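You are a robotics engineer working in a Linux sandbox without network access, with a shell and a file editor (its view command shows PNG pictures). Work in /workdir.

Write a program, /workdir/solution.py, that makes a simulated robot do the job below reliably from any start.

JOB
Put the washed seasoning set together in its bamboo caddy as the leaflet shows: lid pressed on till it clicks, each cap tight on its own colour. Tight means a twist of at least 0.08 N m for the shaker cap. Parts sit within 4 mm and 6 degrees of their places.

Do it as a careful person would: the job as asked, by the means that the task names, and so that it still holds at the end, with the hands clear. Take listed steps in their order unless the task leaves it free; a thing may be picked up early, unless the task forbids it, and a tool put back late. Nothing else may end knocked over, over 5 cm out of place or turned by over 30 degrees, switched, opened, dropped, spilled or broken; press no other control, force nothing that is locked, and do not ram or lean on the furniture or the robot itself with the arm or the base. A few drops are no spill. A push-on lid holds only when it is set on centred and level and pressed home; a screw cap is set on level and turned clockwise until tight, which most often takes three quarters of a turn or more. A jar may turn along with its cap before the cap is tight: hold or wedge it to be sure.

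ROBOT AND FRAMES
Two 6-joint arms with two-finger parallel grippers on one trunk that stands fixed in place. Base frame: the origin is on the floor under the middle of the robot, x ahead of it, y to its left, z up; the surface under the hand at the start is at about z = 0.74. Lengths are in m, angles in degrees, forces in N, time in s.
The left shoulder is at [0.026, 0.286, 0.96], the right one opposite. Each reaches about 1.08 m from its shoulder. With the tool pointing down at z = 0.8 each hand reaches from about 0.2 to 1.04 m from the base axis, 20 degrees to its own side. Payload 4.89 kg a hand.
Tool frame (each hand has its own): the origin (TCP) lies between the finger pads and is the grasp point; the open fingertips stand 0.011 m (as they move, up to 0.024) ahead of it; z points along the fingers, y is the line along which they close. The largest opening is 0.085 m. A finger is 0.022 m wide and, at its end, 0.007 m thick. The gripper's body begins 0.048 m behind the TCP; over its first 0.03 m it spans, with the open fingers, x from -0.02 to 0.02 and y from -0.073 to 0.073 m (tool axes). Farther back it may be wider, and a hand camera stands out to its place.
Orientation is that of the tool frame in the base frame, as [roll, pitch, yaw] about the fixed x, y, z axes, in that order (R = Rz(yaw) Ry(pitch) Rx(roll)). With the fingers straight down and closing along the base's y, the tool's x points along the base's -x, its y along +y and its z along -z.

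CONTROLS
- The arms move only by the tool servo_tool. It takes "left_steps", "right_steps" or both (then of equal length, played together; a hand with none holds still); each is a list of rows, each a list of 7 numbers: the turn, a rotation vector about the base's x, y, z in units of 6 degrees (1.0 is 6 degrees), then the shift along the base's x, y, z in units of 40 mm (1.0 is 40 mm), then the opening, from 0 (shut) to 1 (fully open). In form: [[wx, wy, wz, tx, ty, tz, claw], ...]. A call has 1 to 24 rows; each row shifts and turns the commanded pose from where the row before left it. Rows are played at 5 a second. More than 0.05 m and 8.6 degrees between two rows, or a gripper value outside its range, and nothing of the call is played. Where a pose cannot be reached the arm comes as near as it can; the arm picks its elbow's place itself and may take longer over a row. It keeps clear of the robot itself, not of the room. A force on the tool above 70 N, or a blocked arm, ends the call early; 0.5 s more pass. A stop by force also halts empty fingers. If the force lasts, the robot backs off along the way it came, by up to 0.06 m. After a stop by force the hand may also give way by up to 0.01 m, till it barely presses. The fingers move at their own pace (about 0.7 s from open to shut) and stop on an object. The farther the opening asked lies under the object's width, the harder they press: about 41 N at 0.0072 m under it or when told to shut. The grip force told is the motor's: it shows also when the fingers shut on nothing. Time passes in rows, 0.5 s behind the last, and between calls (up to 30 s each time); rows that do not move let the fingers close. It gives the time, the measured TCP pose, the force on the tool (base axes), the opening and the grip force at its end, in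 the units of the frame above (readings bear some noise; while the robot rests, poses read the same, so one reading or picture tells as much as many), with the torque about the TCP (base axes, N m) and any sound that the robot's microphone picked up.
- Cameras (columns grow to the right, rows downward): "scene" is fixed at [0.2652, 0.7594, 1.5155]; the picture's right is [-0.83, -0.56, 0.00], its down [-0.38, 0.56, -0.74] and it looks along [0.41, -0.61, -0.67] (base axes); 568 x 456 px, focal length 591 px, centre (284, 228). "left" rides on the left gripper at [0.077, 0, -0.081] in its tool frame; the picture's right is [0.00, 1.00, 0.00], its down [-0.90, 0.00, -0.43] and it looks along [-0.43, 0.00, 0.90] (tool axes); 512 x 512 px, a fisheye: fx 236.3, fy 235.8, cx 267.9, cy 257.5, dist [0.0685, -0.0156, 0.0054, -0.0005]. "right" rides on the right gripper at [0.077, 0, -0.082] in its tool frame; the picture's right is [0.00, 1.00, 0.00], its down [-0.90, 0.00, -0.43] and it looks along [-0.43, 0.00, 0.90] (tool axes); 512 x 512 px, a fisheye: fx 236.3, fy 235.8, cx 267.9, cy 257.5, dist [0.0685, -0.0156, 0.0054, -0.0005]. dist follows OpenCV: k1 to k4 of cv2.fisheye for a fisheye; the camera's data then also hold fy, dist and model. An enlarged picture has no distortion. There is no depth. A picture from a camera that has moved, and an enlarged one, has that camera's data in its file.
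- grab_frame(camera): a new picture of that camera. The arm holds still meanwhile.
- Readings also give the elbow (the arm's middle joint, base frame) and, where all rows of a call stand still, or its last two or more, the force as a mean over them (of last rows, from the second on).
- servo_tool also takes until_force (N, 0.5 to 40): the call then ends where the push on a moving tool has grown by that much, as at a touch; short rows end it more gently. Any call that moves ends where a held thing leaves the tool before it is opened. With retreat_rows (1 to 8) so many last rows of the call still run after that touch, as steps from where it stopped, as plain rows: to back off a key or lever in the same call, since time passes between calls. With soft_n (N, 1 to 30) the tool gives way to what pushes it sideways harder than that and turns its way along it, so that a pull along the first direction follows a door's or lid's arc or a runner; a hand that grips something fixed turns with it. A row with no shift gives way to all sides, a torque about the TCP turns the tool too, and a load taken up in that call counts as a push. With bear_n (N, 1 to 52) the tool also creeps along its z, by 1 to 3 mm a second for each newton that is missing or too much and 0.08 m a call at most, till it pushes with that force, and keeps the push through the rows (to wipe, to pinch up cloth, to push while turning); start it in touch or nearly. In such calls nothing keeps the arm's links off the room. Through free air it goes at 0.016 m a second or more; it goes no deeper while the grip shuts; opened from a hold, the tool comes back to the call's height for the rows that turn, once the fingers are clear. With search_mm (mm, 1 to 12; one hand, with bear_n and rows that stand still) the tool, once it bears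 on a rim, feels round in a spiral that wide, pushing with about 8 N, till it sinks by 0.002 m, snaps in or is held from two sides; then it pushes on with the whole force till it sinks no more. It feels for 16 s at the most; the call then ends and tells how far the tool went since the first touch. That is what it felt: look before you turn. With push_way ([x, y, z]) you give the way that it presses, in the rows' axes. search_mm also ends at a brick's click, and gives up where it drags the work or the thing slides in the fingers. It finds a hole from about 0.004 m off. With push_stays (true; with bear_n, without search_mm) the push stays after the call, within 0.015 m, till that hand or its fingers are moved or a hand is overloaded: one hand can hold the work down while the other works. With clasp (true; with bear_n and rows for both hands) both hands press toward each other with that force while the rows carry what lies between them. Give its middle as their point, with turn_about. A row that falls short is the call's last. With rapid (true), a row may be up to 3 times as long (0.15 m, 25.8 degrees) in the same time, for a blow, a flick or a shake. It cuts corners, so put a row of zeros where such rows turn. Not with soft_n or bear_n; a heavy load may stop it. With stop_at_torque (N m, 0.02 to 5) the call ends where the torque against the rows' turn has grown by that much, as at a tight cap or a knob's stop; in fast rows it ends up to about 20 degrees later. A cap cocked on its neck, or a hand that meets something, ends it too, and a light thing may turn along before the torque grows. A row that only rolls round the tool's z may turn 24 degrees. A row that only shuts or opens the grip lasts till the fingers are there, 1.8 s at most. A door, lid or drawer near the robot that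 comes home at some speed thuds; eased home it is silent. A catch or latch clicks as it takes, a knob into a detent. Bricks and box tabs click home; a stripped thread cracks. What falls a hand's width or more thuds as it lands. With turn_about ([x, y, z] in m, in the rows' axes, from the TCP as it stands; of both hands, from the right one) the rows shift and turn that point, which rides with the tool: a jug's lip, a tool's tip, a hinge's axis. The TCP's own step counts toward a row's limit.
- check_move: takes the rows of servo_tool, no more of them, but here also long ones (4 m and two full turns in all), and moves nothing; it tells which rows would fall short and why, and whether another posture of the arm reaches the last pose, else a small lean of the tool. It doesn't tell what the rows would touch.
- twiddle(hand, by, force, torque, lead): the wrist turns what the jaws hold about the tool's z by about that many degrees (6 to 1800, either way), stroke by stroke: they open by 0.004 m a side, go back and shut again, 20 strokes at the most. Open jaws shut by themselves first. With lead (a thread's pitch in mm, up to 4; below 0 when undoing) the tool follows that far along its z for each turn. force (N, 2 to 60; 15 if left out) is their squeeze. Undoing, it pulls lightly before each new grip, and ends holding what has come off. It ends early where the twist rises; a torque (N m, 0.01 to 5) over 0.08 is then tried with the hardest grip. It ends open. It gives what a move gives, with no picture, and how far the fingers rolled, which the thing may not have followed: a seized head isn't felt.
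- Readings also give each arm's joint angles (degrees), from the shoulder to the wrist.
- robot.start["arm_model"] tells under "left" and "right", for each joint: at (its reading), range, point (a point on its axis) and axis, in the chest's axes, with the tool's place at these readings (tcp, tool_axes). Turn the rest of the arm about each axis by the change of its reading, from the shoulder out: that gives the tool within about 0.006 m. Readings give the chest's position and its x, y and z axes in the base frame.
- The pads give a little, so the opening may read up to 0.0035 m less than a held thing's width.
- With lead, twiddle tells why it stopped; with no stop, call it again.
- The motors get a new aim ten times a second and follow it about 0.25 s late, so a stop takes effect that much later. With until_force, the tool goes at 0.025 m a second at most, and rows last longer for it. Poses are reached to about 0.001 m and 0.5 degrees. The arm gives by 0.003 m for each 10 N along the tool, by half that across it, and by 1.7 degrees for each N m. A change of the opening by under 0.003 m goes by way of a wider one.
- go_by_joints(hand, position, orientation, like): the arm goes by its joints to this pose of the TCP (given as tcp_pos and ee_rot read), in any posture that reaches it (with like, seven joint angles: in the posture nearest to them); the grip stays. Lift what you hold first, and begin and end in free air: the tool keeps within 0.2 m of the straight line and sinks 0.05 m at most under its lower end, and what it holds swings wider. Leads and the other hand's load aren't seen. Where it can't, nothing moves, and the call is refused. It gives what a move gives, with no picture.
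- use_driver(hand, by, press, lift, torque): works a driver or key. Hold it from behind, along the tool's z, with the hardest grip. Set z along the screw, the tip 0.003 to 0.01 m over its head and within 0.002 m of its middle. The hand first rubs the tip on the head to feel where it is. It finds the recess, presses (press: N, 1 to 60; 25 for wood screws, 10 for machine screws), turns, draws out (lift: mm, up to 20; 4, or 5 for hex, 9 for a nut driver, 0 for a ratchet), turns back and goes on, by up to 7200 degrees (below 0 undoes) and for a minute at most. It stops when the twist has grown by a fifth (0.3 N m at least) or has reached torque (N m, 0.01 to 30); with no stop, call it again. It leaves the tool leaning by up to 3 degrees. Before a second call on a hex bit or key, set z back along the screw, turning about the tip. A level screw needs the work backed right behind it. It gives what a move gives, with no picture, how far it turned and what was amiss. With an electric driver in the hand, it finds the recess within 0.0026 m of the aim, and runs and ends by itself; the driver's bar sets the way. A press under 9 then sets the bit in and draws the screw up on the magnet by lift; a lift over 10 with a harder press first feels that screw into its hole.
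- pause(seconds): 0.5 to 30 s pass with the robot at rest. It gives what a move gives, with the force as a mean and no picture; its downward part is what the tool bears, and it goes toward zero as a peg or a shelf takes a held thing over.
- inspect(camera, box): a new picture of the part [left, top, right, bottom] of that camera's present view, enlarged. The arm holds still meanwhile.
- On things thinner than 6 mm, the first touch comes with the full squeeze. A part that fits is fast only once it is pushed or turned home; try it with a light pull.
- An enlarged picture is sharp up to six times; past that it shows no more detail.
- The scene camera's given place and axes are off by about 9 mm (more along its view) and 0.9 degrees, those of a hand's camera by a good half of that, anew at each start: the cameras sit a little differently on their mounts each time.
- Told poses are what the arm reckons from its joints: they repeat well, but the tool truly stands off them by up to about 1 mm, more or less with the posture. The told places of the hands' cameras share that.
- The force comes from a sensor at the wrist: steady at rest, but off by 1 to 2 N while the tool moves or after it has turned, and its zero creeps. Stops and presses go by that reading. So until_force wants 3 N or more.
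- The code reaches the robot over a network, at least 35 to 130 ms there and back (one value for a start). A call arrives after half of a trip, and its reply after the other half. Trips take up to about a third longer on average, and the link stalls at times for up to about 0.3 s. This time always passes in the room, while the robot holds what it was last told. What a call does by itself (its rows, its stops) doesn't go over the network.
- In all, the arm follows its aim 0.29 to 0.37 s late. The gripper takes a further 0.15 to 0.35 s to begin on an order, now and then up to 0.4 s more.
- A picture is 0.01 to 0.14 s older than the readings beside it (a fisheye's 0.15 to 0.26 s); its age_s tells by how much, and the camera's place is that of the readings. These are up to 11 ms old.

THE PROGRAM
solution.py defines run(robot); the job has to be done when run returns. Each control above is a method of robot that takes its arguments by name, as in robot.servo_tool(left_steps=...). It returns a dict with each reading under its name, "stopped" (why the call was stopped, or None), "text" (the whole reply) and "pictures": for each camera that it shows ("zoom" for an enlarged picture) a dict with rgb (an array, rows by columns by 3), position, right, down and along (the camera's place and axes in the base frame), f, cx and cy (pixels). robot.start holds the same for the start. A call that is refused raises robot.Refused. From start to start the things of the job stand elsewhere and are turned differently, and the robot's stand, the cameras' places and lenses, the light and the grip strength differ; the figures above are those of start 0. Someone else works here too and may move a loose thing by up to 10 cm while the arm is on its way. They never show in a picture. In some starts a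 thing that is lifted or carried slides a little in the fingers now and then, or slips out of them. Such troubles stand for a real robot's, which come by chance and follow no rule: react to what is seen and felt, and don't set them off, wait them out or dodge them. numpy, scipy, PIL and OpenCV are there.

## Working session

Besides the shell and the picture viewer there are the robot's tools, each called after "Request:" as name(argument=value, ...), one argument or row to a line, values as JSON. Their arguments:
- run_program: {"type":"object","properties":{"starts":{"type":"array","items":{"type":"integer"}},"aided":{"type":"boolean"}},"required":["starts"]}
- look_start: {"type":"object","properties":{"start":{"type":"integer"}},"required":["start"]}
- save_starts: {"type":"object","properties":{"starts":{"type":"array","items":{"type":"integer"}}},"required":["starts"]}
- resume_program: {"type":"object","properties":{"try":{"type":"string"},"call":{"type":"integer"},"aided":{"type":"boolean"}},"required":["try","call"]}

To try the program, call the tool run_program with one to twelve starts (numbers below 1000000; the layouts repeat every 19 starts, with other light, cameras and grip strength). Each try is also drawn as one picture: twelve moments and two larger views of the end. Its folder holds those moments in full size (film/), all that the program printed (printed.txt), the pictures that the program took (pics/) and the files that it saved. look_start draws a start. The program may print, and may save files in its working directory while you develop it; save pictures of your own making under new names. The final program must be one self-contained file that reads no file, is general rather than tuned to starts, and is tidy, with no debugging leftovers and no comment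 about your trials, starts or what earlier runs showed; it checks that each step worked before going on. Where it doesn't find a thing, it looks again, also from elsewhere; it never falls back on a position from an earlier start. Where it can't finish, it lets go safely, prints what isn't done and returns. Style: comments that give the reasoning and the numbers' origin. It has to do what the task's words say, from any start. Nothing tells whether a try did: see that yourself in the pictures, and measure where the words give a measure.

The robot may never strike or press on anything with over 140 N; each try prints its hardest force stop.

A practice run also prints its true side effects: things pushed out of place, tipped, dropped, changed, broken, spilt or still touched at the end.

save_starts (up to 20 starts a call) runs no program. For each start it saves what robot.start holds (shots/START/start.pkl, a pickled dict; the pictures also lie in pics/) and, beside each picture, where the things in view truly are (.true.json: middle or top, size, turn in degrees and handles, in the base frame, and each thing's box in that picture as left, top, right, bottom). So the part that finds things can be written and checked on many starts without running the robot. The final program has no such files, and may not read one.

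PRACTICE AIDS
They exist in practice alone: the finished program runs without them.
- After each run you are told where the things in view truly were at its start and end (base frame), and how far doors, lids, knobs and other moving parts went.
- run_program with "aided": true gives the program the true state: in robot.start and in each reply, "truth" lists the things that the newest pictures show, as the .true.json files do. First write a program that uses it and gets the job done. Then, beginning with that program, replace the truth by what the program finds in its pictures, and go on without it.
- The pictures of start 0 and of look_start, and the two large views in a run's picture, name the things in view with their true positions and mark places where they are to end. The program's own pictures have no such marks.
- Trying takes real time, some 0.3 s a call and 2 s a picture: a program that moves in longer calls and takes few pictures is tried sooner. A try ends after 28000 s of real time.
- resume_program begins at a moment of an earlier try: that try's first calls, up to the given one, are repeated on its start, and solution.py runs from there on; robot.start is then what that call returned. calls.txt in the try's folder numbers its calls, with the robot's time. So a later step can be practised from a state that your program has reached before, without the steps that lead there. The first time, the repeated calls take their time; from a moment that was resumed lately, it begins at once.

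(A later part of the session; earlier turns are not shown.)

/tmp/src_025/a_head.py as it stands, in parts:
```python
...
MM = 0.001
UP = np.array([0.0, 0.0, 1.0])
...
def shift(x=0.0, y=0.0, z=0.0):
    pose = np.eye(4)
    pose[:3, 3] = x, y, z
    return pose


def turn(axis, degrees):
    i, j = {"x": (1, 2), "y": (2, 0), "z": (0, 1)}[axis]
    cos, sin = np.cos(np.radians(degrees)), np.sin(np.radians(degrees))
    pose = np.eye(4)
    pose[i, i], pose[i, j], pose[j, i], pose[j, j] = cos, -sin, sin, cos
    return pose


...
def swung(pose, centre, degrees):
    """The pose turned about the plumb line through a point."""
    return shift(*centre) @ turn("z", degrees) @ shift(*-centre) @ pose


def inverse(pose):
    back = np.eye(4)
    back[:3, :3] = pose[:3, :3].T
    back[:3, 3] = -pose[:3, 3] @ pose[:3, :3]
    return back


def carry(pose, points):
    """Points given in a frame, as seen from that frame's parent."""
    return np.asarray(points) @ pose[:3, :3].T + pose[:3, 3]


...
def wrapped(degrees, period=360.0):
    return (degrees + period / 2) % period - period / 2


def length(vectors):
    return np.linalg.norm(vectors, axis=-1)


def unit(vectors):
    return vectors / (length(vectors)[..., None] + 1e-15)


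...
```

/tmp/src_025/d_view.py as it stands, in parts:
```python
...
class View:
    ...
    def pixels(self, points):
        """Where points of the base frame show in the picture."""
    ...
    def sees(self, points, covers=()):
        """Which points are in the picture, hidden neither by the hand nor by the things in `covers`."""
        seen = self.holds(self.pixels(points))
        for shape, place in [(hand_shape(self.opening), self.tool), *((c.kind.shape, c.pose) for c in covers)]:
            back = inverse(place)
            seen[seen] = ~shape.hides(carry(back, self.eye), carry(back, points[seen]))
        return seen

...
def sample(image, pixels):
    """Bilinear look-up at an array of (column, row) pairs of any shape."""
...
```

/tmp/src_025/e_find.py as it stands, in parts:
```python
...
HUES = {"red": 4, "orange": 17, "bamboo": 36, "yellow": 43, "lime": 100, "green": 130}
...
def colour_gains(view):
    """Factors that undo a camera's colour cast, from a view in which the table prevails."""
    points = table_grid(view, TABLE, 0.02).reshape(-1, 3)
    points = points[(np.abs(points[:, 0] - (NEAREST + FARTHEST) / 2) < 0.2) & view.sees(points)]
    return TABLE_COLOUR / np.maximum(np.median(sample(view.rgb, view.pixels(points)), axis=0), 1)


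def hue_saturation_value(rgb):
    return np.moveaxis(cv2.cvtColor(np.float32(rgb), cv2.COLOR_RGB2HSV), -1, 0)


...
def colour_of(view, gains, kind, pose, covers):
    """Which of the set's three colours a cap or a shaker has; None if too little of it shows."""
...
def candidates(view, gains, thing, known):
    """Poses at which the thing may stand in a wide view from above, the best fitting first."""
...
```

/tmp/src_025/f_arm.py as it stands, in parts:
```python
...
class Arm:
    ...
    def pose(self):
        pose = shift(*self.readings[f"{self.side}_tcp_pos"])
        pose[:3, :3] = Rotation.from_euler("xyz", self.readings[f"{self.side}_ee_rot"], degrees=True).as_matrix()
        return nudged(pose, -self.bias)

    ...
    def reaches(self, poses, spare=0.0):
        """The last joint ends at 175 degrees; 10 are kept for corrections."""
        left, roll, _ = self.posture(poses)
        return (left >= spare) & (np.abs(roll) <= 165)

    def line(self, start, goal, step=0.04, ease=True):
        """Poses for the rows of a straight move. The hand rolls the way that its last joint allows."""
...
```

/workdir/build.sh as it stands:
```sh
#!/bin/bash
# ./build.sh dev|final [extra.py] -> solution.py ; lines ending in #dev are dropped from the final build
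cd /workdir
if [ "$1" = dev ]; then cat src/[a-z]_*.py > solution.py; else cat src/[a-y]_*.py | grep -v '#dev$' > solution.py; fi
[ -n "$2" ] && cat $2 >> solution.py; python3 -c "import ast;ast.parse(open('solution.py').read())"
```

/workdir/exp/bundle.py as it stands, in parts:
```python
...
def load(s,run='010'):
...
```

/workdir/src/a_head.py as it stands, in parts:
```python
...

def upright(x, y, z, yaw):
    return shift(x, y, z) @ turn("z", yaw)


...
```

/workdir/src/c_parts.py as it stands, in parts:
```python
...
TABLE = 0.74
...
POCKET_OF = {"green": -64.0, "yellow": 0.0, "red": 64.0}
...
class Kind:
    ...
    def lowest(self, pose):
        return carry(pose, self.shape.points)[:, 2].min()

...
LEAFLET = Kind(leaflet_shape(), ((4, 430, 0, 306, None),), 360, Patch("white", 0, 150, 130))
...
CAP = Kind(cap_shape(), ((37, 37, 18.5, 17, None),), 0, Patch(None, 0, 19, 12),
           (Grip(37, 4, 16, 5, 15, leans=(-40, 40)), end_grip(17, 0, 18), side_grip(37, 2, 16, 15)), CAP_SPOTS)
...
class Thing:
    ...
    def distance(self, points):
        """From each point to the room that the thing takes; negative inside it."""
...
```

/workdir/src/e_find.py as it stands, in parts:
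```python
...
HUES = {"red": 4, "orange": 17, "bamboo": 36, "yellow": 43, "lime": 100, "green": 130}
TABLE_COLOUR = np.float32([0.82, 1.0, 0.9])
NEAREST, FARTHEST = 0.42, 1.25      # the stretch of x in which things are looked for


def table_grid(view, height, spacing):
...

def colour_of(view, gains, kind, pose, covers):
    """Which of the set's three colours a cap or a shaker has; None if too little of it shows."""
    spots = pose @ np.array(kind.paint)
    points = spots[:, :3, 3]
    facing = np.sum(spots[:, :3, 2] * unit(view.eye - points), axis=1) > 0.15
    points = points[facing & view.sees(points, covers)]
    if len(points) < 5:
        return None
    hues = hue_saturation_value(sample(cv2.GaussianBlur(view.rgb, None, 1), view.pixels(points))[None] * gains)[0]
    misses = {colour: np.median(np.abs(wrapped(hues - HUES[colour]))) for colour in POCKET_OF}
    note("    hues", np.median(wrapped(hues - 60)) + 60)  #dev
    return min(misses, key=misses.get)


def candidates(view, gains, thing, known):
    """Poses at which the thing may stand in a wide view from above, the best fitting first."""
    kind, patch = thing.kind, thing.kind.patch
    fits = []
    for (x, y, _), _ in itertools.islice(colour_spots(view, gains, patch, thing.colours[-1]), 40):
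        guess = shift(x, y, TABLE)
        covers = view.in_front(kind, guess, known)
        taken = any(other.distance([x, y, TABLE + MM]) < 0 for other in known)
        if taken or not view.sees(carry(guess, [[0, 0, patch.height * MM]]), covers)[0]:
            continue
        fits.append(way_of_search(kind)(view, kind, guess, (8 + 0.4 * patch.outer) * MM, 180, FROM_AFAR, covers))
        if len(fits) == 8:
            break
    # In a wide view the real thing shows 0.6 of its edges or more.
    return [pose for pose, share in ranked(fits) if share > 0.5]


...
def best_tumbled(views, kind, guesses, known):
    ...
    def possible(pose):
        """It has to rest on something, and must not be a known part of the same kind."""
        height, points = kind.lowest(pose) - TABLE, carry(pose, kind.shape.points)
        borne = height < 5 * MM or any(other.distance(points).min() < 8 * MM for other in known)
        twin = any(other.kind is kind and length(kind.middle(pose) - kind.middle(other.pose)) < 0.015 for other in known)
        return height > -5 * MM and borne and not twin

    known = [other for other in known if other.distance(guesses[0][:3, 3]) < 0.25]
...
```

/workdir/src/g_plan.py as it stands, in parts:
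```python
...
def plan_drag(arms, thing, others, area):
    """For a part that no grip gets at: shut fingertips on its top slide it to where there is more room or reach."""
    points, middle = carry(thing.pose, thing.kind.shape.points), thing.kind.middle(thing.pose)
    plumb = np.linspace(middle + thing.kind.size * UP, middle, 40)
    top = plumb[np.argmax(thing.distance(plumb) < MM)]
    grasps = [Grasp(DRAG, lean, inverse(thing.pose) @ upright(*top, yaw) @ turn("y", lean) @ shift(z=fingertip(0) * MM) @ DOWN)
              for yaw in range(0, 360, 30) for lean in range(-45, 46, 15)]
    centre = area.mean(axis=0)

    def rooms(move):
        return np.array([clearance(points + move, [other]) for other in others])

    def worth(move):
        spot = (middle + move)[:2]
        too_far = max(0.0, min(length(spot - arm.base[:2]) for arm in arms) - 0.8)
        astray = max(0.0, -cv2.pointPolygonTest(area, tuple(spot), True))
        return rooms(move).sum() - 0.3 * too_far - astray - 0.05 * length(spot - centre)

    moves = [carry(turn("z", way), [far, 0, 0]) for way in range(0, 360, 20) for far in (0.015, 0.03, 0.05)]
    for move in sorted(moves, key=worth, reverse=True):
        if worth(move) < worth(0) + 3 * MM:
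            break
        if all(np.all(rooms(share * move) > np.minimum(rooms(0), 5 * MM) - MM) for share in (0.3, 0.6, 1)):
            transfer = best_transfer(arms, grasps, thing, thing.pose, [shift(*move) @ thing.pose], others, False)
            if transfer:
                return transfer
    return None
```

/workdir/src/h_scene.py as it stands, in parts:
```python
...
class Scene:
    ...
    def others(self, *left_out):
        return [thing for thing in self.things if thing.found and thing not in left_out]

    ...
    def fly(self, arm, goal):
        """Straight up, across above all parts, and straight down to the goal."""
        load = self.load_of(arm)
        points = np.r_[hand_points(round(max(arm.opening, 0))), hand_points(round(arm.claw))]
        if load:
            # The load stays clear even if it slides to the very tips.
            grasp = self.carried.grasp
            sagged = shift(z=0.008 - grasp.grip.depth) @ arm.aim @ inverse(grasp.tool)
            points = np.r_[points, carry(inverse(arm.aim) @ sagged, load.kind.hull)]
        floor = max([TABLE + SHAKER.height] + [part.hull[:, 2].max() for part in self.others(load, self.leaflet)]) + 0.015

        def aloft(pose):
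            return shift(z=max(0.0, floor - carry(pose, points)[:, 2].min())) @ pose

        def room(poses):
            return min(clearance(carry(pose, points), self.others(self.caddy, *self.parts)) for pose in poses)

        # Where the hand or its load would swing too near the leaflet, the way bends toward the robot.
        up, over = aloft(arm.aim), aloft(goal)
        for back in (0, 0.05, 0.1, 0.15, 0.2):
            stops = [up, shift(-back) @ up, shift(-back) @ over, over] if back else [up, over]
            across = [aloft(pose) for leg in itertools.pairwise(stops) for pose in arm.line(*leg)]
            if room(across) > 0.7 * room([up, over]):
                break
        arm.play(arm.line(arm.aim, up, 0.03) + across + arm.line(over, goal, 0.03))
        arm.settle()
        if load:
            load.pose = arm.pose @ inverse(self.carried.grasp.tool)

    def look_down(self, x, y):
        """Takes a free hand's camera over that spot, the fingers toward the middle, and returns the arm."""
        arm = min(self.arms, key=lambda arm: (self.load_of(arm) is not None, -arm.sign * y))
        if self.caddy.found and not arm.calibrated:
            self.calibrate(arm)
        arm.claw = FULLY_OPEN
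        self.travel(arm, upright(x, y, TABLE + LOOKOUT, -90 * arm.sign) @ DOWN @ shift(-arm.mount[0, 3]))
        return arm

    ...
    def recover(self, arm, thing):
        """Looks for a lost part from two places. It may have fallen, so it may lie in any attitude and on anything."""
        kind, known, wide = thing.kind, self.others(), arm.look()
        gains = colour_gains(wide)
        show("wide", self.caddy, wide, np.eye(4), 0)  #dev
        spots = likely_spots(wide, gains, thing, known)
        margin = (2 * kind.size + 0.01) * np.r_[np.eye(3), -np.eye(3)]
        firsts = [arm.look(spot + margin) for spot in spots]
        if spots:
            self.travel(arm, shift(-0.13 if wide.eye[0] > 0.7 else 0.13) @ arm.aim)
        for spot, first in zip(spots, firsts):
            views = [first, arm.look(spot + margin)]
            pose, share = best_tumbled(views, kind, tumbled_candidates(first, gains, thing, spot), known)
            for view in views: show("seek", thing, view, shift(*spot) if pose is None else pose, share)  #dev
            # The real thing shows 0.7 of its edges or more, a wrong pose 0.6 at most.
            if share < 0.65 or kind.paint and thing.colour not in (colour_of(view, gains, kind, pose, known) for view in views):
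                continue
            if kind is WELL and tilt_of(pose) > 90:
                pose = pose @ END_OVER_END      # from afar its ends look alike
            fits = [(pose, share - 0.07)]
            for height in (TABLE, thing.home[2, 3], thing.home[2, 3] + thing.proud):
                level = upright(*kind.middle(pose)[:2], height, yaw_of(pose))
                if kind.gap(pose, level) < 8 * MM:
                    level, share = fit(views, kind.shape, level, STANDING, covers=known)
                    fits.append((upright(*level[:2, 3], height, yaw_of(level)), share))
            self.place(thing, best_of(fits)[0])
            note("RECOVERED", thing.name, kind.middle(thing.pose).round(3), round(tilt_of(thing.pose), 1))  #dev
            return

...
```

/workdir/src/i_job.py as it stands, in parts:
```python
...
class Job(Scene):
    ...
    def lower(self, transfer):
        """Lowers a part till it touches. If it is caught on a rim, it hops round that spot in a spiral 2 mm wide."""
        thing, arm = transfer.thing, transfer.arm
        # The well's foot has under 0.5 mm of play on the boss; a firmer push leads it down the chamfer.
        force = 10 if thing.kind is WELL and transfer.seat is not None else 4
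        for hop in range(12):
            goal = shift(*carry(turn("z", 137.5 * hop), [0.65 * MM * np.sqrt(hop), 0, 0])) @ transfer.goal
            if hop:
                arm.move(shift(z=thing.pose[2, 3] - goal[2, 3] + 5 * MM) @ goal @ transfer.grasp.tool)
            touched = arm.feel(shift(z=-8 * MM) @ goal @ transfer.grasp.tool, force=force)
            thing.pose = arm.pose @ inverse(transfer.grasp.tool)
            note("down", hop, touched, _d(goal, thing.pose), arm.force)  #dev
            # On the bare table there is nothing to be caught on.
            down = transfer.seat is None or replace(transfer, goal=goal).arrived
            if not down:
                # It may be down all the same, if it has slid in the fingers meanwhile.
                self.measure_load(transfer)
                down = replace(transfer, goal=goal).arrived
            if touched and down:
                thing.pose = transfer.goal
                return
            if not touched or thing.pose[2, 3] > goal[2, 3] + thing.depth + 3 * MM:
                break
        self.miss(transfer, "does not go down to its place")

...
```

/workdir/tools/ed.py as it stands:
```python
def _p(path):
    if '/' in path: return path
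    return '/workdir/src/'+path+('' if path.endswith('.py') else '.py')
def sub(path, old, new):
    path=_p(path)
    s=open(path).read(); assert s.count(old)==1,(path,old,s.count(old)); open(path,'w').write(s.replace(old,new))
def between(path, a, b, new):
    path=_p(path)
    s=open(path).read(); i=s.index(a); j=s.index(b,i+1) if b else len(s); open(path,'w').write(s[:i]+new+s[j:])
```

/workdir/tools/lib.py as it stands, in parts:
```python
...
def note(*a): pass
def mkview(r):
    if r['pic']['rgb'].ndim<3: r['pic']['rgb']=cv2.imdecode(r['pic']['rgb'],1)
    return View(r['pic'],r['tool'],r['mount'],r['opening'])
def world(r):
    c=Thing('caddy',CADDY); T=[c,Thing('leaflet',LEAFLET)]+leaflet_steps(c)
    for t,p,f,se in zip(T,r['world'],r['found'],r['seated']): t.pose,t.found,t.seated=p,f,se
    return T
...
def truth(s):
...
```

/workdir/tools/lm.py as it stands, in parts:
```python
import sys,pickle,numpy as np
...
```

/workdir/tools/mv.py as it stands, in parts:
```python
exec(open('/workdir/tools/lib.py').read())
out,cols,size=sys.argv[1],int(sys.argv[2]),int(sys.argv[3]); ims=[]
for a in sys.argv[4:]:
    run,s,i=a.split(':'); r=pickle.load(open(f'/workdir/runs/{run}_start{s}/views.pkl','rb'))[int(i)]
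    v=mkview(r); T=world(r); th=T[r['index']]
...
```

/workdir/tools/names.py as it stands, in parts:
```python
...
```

View /workdir/v/a.png

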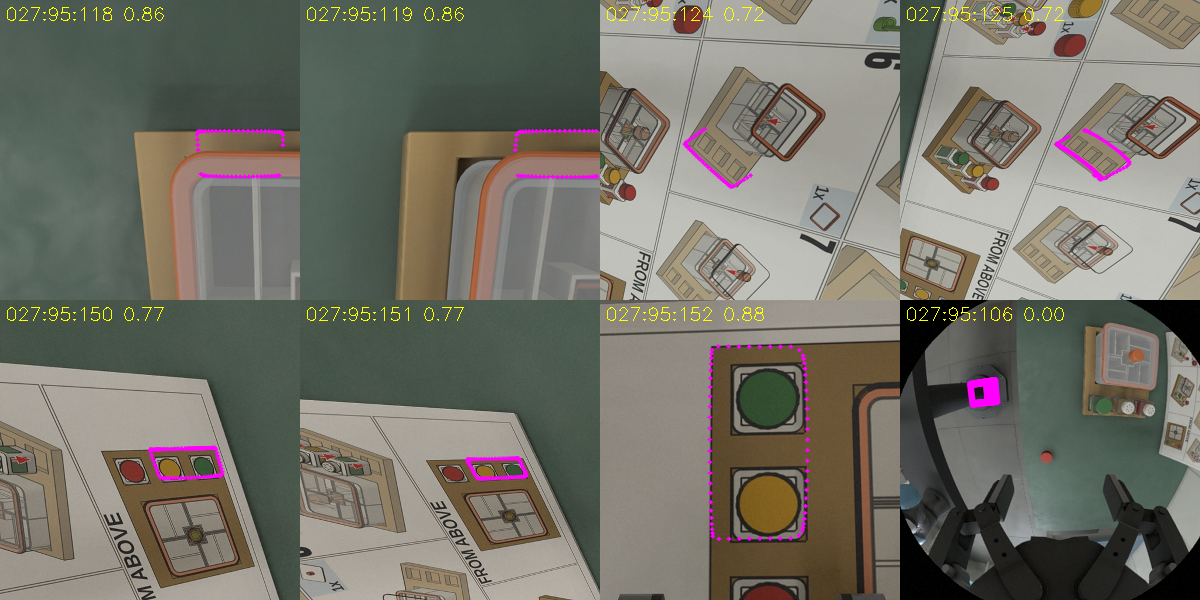

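```bash
cd /workdir; export OMP_NUM_THREADS=1 OPENBLAS_NUM_THREADS=1; cat > /tmp/c.py <<'E'
exec(open('/workdir/tools/lib.py').read())
from multiprocessing import Pool
def one(d):
    if not os.path.exists(d+'/views.pkl'): return []
    V=pickle.load(open(d+'/views.pkl','rb')); n=d[5:].replace('_start',':'); out=[]; TT=truth(int(n.split(':')[1])); rec=False
    for i,r in enumerate(V):
        if r['tag']=='wide': w=r; g=None
        if r['tag']=='meas': rec=True
        if r['tag']!='seek' or r['share']<0.55 or not('cap' in r['name'] or 'shaker' in r['name']): continue
        if g is None: g=colour_gains(mkview(w))
        T=world(r); th=T[r['index']]; view=mkview(r); kind=th.kind; pose=r['pose']
        covers=[t for t in T if t.found and t is not th]
        spots = pose @ np.array(kind.paint); points = spots[:, :3, 3]
        facing = np.sum(spots[:, :3, 2] * unit(view.eye - points), axis=1) > 0.15
        points = points[facing & view.sees(points, covers)]
        if len(points)<5: continue
        hsv=hue_saturation_value(sample(cv2.GaussianBlur(view.rgb, None, 1), view.pixels(points))[None] * g)[:,0]
        if rec:
            nxt=next((x for x in V[i+1:i+3] if x['found'][r['index']]),None)
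            ok=nxt is not None and not n.startswith('027:95')
        else:
            ok=any(t['name'].endswith('cap' if kind is CAP else 'shaker') and np.hypot(*(pose[:2,3]-t['centre'][:2]))<0.007 for t in TT)
        out.append((f'{n}:{i}',r['name'],rec,ok,r['share'],hsv))
    return out
R=sum(Pool(2).map(one,sorted(glob.glob('runs/01[4-9]_*')+glob.glob('runs/02[5-9]_*')),1),[])
pickle.dump(R,open('/tmp/c.pkl','wb'))
E
time python3 /tmp/c.py; cat > /tmp/c2.py <<'E'
exec(open('/workdir/tools/lib.py').read())
R=pickle.load(open('/tmp/c.pkl','rb')); st=collections.defaultdict(list)
for n,name,rec,ok,sh,(h,s,v) in R:
    m={c:np.median(np.abs(wrapped(h-HUES[c]))) for c in POCKET_OF}; c=min(m,key=m.get)
    row=(np.median(wrapped(h-HUES[c])),np.percentile(np.abs(wrapped(h-HUES[c])),75),np.median(s),np.median(v),sh)
    if ok: st[name.split()[1],c].append(row)
    elif sh>0.6: print('false',n,name,c,np.round(row,2))
for k,v in sorted(st.items()):
    v=np.array(v); print(k,len(v)); 
    for j,t in enumerate(['hue','p75','sat','val']): print('   ',t,np.percentile(v[:,j],[0,2,50,98,100]).round(2))
print('rec true cap',sorted(round(x[4],2) for x in R if x[2] and x[3] and 'cap' in x[1])[::2])
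E
python3 /tmp/c2.py | sed 's/np.float64//g'
```

```text
false 017:923:107 red shaker red [1.6  1.9  0.8  1.43 0.78]
false 017:923:108 red shaker red [1.53 1.64 0.78 1.5  0.78]
false 019:62:36 yellow cap yellow [0.4  0.53 0.75 2.07 0.9 ]
false 025:81:35 yellow cap yellow [0.69 0.89 0.7  2.12 0.8 ]
false 027:95:107 yellow cap yellow [-10.18  10.43   0.5    1.63   0.6 ]
false 027:95:108 yellow cap yellow [-10.56  10.85   0.49   1.62   0.6 ]
false 027:95:118 yellow cap red [14.31 14.33  0.72  1.55  0.86]
false 027:95:119 yellow cap red [14.68 14.68  0.73  1.36  0.86]
false 027:95:124 yellow cap yellow [-8.06  8.33  0.28  1.53  0.72]
false 027:95:125 yellow cap yellow [-8.72  9.    0.26  1.28  0.72]
false 027:95:127 yellow cap yellow [-19.24  26.54   0.07   1.54   0.66]
false 027:95:128 yellow cap yellow [-18.6   26.74   0.07   1.49   0.66]
false 027:95:130 yellow cap yellow [-9.16 19.76  0.2   1.39  0.61]
false 027:95:131 yellow cap yellow [-10.07  16.5    0.24   1.36   0.61]
false 027:95:132 yellow cap yellow [-15.74  21.53   0.07   1.4    0.69]
false 027:95:133 yellow cap red [16.9  22.14  0.07  1.57  0.69]
false 027:95:139 yellow cap yellow [10.43 67.11  0.41  1.25  0.64]
false 027:95:140 yellow cap yellow [-4.17 22.24  0.41  1.33  0.64]
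false 027:95:150 yellow cap yellow [-4.32  9.24  0.52  1.05  0.77]
false 027:95:151 yellow cap yellow [-6.17 36.99  0.35  0.81  0.77]
('cap', 'green') 103
    hue [-5.74 -5.13  4.33 20.32 22.21]
    p75 [ 1.02  1.17  5.84 20.86 22.6 ]
    sat [0.25 0.26 0.36 0.49 0.5 ]
    val [0.85 0.93 1.29 1.7  1.72]
('cap', 'red') 109
    hue [-7.8  -4.42 -1.61  2.37  3.07]
    p75 [0.48 0.67 3.42 5.19 7.91]
    sat [0.46 0.5  0.61 0.76 0.78]
    val [1.24 1.31 1.66 2.05 2.2 ]
('cap', 'yellow') 99
    hue [-4.91 -3.68 -0.23  7.53  8.16]
    p75 [0.27 0.44 2.16 7.68 8.41]
    sat [0.52 0.53 0.67 0.81 0.83]
    val [1.52 1.54 1.93 2.43 2.6 ]
('shaker', 'green') 89
    hue [-28.77 -19.37  -6.55   1.92   2.58]
    p75 [ 1.03  1.77  8.02 25.9  43.05]
    sat [0.03 0.26 0.45 0.51 0.53]
    val [0.46 0.49 0.69 1.15 1.16]
('shaker', 'red') 105
    hue [-116.24   -0.49    2.36   12.54   17.  ]
    p75 [  0.73   1.26   2.99  19.58 122.89]
    sat [0.05 0.05 0.76 0.84 0.86]
    val [0.7  0.74 0.99 1.53 1.67]
('shaker', 'yellow') 100
    hue [-5.72 -5.18  0.03  3.96 30.64]
    p75 [ 0.17  0.31  1.3   6.23 64.37]
    sat [0.03 0.59 0.81 0.89 0.91]
    val [0.85 0.87 1.17 1.78 2.16]
rec true cap [(0.86), (0.88), (0.9), (0.92), (0.94), (0.95), (0.95), (0.95), (0.96), (0.96), (0.96), (0.96), (0.97), (0.97), (0.98), (0.99), (0.99), (0.99), (1.0)]
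real	0m10.046s
user	0m12.650s
sys	0m5.067s
```

```bash
cd /workdir; cp -r src /tmp/src_027; cat > /tmp/e.py <<'E'
import sys; sys.path.insert(0,'/workdir/tools')
from ed import *
between('e_find','def colour_of(','def candidates(','''def colour_of(view, gains, kind, pose, covers):
    """Which of the set's three colours a cap or a shaker has; None if none of them shows plainly."""
    spots = pose @ np.array(kind.paint)
    points = spots[:, :3, 3]
    facing = np.sum(spots[:, :3, 2] * unit(view.eye - points), axis=1) > 0.15
    points = points[facing & view.sees(points, covers)]
    if len(points) < 5:
        return None
    rgb = sample(cv2.GaussianBlur(view.rgb, None, 1), view.pixels(points)) * gains
    hue, saturation, _ = hue_saturation_value(rgb[None])
    note("    hues", np.median(wrapped(hue - 60)) + 60, np.median(saturation))  #dev
    for colour, (spread, palest) in PAINTS.items():
        if np.mean((np.abs(wrapped(hue - HUES[colour])) < spread) & (saturation > palest)) > 0.6:
            return colour
    return None


''')
sub('e_find','''TABLE_COLOUR = np.float32([0.82, 1.0, 0.9])
''','''TABLE_COLOUR = np.float32([0.82, 1.0, 0.9])
# How far the hue of a cap or label may be off, and its least saturation: what the light does, and half as much again.
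PAINTS = {"red": (12, 0.38), "yellow": (12, 0.44), "green": (35, 0.19)}
''')
sub('e_find','''        """It has to rest on something, and must not be a known part of the same kind."""
        height, points = kind.lowest(pose) - TABLE, carry(pose, kind.shape.points)
        borne = height < 5 * MM or any(other.distance(points).min() < 8 * MM for other in known)
        twin = any(other.kind is kind and length(kind.middle(pose) - kind.middle(other.pose)) < 0.015 for other in known)
        return height > -5 * MM and borne and not twin
''','''        """It has to rest on something, and be neither a drawing on the leaflet nor a known part of its kind."""
        height, points, middle = kind.lowest(pose) - TABLE, carry(pose, kind.shape.points), kind.middle(pose)
        borne = any(other.distance(points).min() < 8 * MM for other in known if other.kind is not LEAFLET)
        twin = any(length(middle - kind.middle(other.pose)) < 0.015 for other in known if other.kind is kind)
        return height > -5 * MM and (height < 5 * MM or borne) and not twin
''')
sub('h_scene','''            # The real thing shows 0.7 of its edges or more, a wrong pose 0.6 at most.
            if share < 0.65 or kind.paint and thing.colour not in (colour_of(view, gains, kind, pose, known) for view in views):
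                continue
''','''            # The real thing shows 0.7 of its edges or more, a wrong pose 0.6; a cap's plain outline 0.15 more.
            if share < (0.8 if kind is CAP else 0.65):
                continue
            if kind.paint and thing.colour not in (colour_of(view, gains, kind, pose, known) for view in views):
                continue
''')
sub('h_scene','''        # Where the hand or its load would swing too near the leaflet, the way bends toward the robot.
        up, over = aloft(arm.aim), aloft(goal)
        for back in (0, 0.05, 0.1, 0.15, 0.2):
            stops = [up, shift(-back) @ up, shift(-back) @ over, over] if back else [up, over]
''','''        up, over = aloft(arm.aim), aloft(goal)
        routes = [self.byway(up, over), [up, over]] if load else [[up, over]]
        # Where the hand or its load would swing too near the leaflet, the way bends toward the robot.
        routes += [[up, shift(-back) @ up, shift(-back) @ over, over] for back in (0.05, 0.1, 0.15, 0.2)]
        for stops in routes:
''')
sub('h_scene','''    def look_down(self, x, y):
''','''    def byway(self, start, end):
        """A route of up to three legs that takes the load round other things rather than over them.

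        A part that falls on the bare table stays there. One that falls on another may upset it, or roll away.
        """
        load, arm = self.carried.thing, self.carried.arm
        middle = load.kind.middle(inverse(self.carried.grasp.tool))
        # The other arm's side is entered no farther than need be.
        innermost = min(arm.sign * start[1, 3], arm.sign * end[1, 3], -0.1)

        def stops_round(pose):
            poses = [swung(shift(far), np.zeros(3), way) @ turn("z", -way) @ pose for way in range(0, 360, 45) for far in (0.07, 0.14)]
            return [pose] + [each for each in poses if arm.reaches(each) and arm.sign * each[1, 3] > innermost - MM
                             and cv2.pointPolygonTest(self.area, tuple(carry(each, middle)[:2]), False) > 0]

        routes = list(itertools.product([start], stops_round(start), stops_round(end), [end]))
        corners = (np.array(routes) @ [*middle, 1])[..., :3] * [1, 1, 0] + (TABLE + 5 * MM) * UP
        track = np.linspace(corners[:, :-1], corners[:, 1:], 25)
        crossed = np.any([other.distance(track) < load.kind.radius + 0.01 for other in self.others(load)], axis=0)
        costs = np.sum(length(np.diff(corners, axis=1)) * (1 + 6 * crossed.mean(axis=0)), axis=1)
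        note("byway", (corners[np.argmin(costs), :, :2]).round(2).tolist(), costs[0].round(2), costs.min().round(2))  #dev
        return routes[np.argmin(costs)]

    def look_down(self, x, y):
''')
sub('h_scene','''[swung(shift(far), np.zeros(3), way) @ turn("z", -way) @ pose for way in range(0, 360, 45) for far in (0.07, 0.14)]''','''[shift(*toward(way, far)) @ pose for way in range(0, 360, 45) for far in (0.07, 0.14)]''')
sub('a_head','''def upright(x''','''def toward(yaw, distance):
    """A level vector."""
    return distance * turn("z", yaw)[:3, 0]


def upright(x''')
sub('g_plan','carry(turn("z", way), [far, 0, 0])','toward(way, far)')
sub('i_job','''shift(*carry(turn("z", 137.5 * hop), [0.65 * MM * np.sqrt(hop), 0, 0]))''','''shift(*toward(137.5 * hop, 0.65 * MM * np.sqrt(hop)))''')
sub('h_scene','''for leg in itertools.pairwise(stops) for pose in arm.line(*leg)]''','''for a, b in itertools.pairwise(stops) if a is not b for pose in arm.line(a, b)]''')
E
python3 /tmp/e.py; ./build.sh dev; python3 tools/names.py
cat > /tmp/c3.py <<'E'
exec(open('/workdir/tools/lib.py').read())
R=pickle.load(open('/tmp/c.pkl','rb')); st=collections.Counter()
for n,name,rec,ok,sh,(h,s,v) in R:
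    m={c:np.median(np.abs(wrapped(h-HUES[c]))) for c in POCKET_OF}; c=min(m,key=m.get)
    new=next((k for k,(a,b) in PAINTS.items() if np.mean((np.abs(wrapped(h-HUES[k]))<a)&(s>b))>0.6),None)
    st[ok,name.split()[1],c,str(new)]+=1
    if ok and new!=c and (rec or 'cap' in name): print(n,name,c,new)
print(sorted(st.items()))
E
python3 /tmp/c3.py
```

```text
undefined set() unused set()
unused defs ['__getattr__']
014:57:104 yellow shaker green None
014:57:113 yellow shaker red None
014:57:119 yellow shaker red None
014:57:120 yellow shaker red None
014:57:123 yellow shaker red None
014:57:124 yellow shaker red None
014:57:127 yellow shaker red None
014:57:135 yellow shaker yellow None
017:921:111 red shaker red None
019:64:97 green shaker green None
[((False, 'cap', 'green', 'None'), 1), ((False, 'cap', 'red', 'None'), 3), ((False, 'cap', 'yellow', 'None'), 22), ((False, 'cap', 'yellow', 'yellow'), 6), ((False, 'shaker', 'green', 'None'), 5), ((False, 'shaker', 'red', 'None'), 1), ((False, 'shaker', 'red', 'red'), 2), ((True, 'cap', 'green', 'green'), 103), ((True, 'cap', 'red', 'red'), 109), ((True, 'cap', 'yellow', 'yellow'), 99), ((True, 'shaker', 'green', 'None'), 2), ((True, 'shaker', 'green', 'green'), 87), ((True, 'shaker', 'red', 'None'), 9), ((True, 'shaker', 'red', 'red'), 96), ((True, 'shaker', 'yellow', 'None'), 5), ((True, 'shaker', 'yellow', 'yellow'), 95)]
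```

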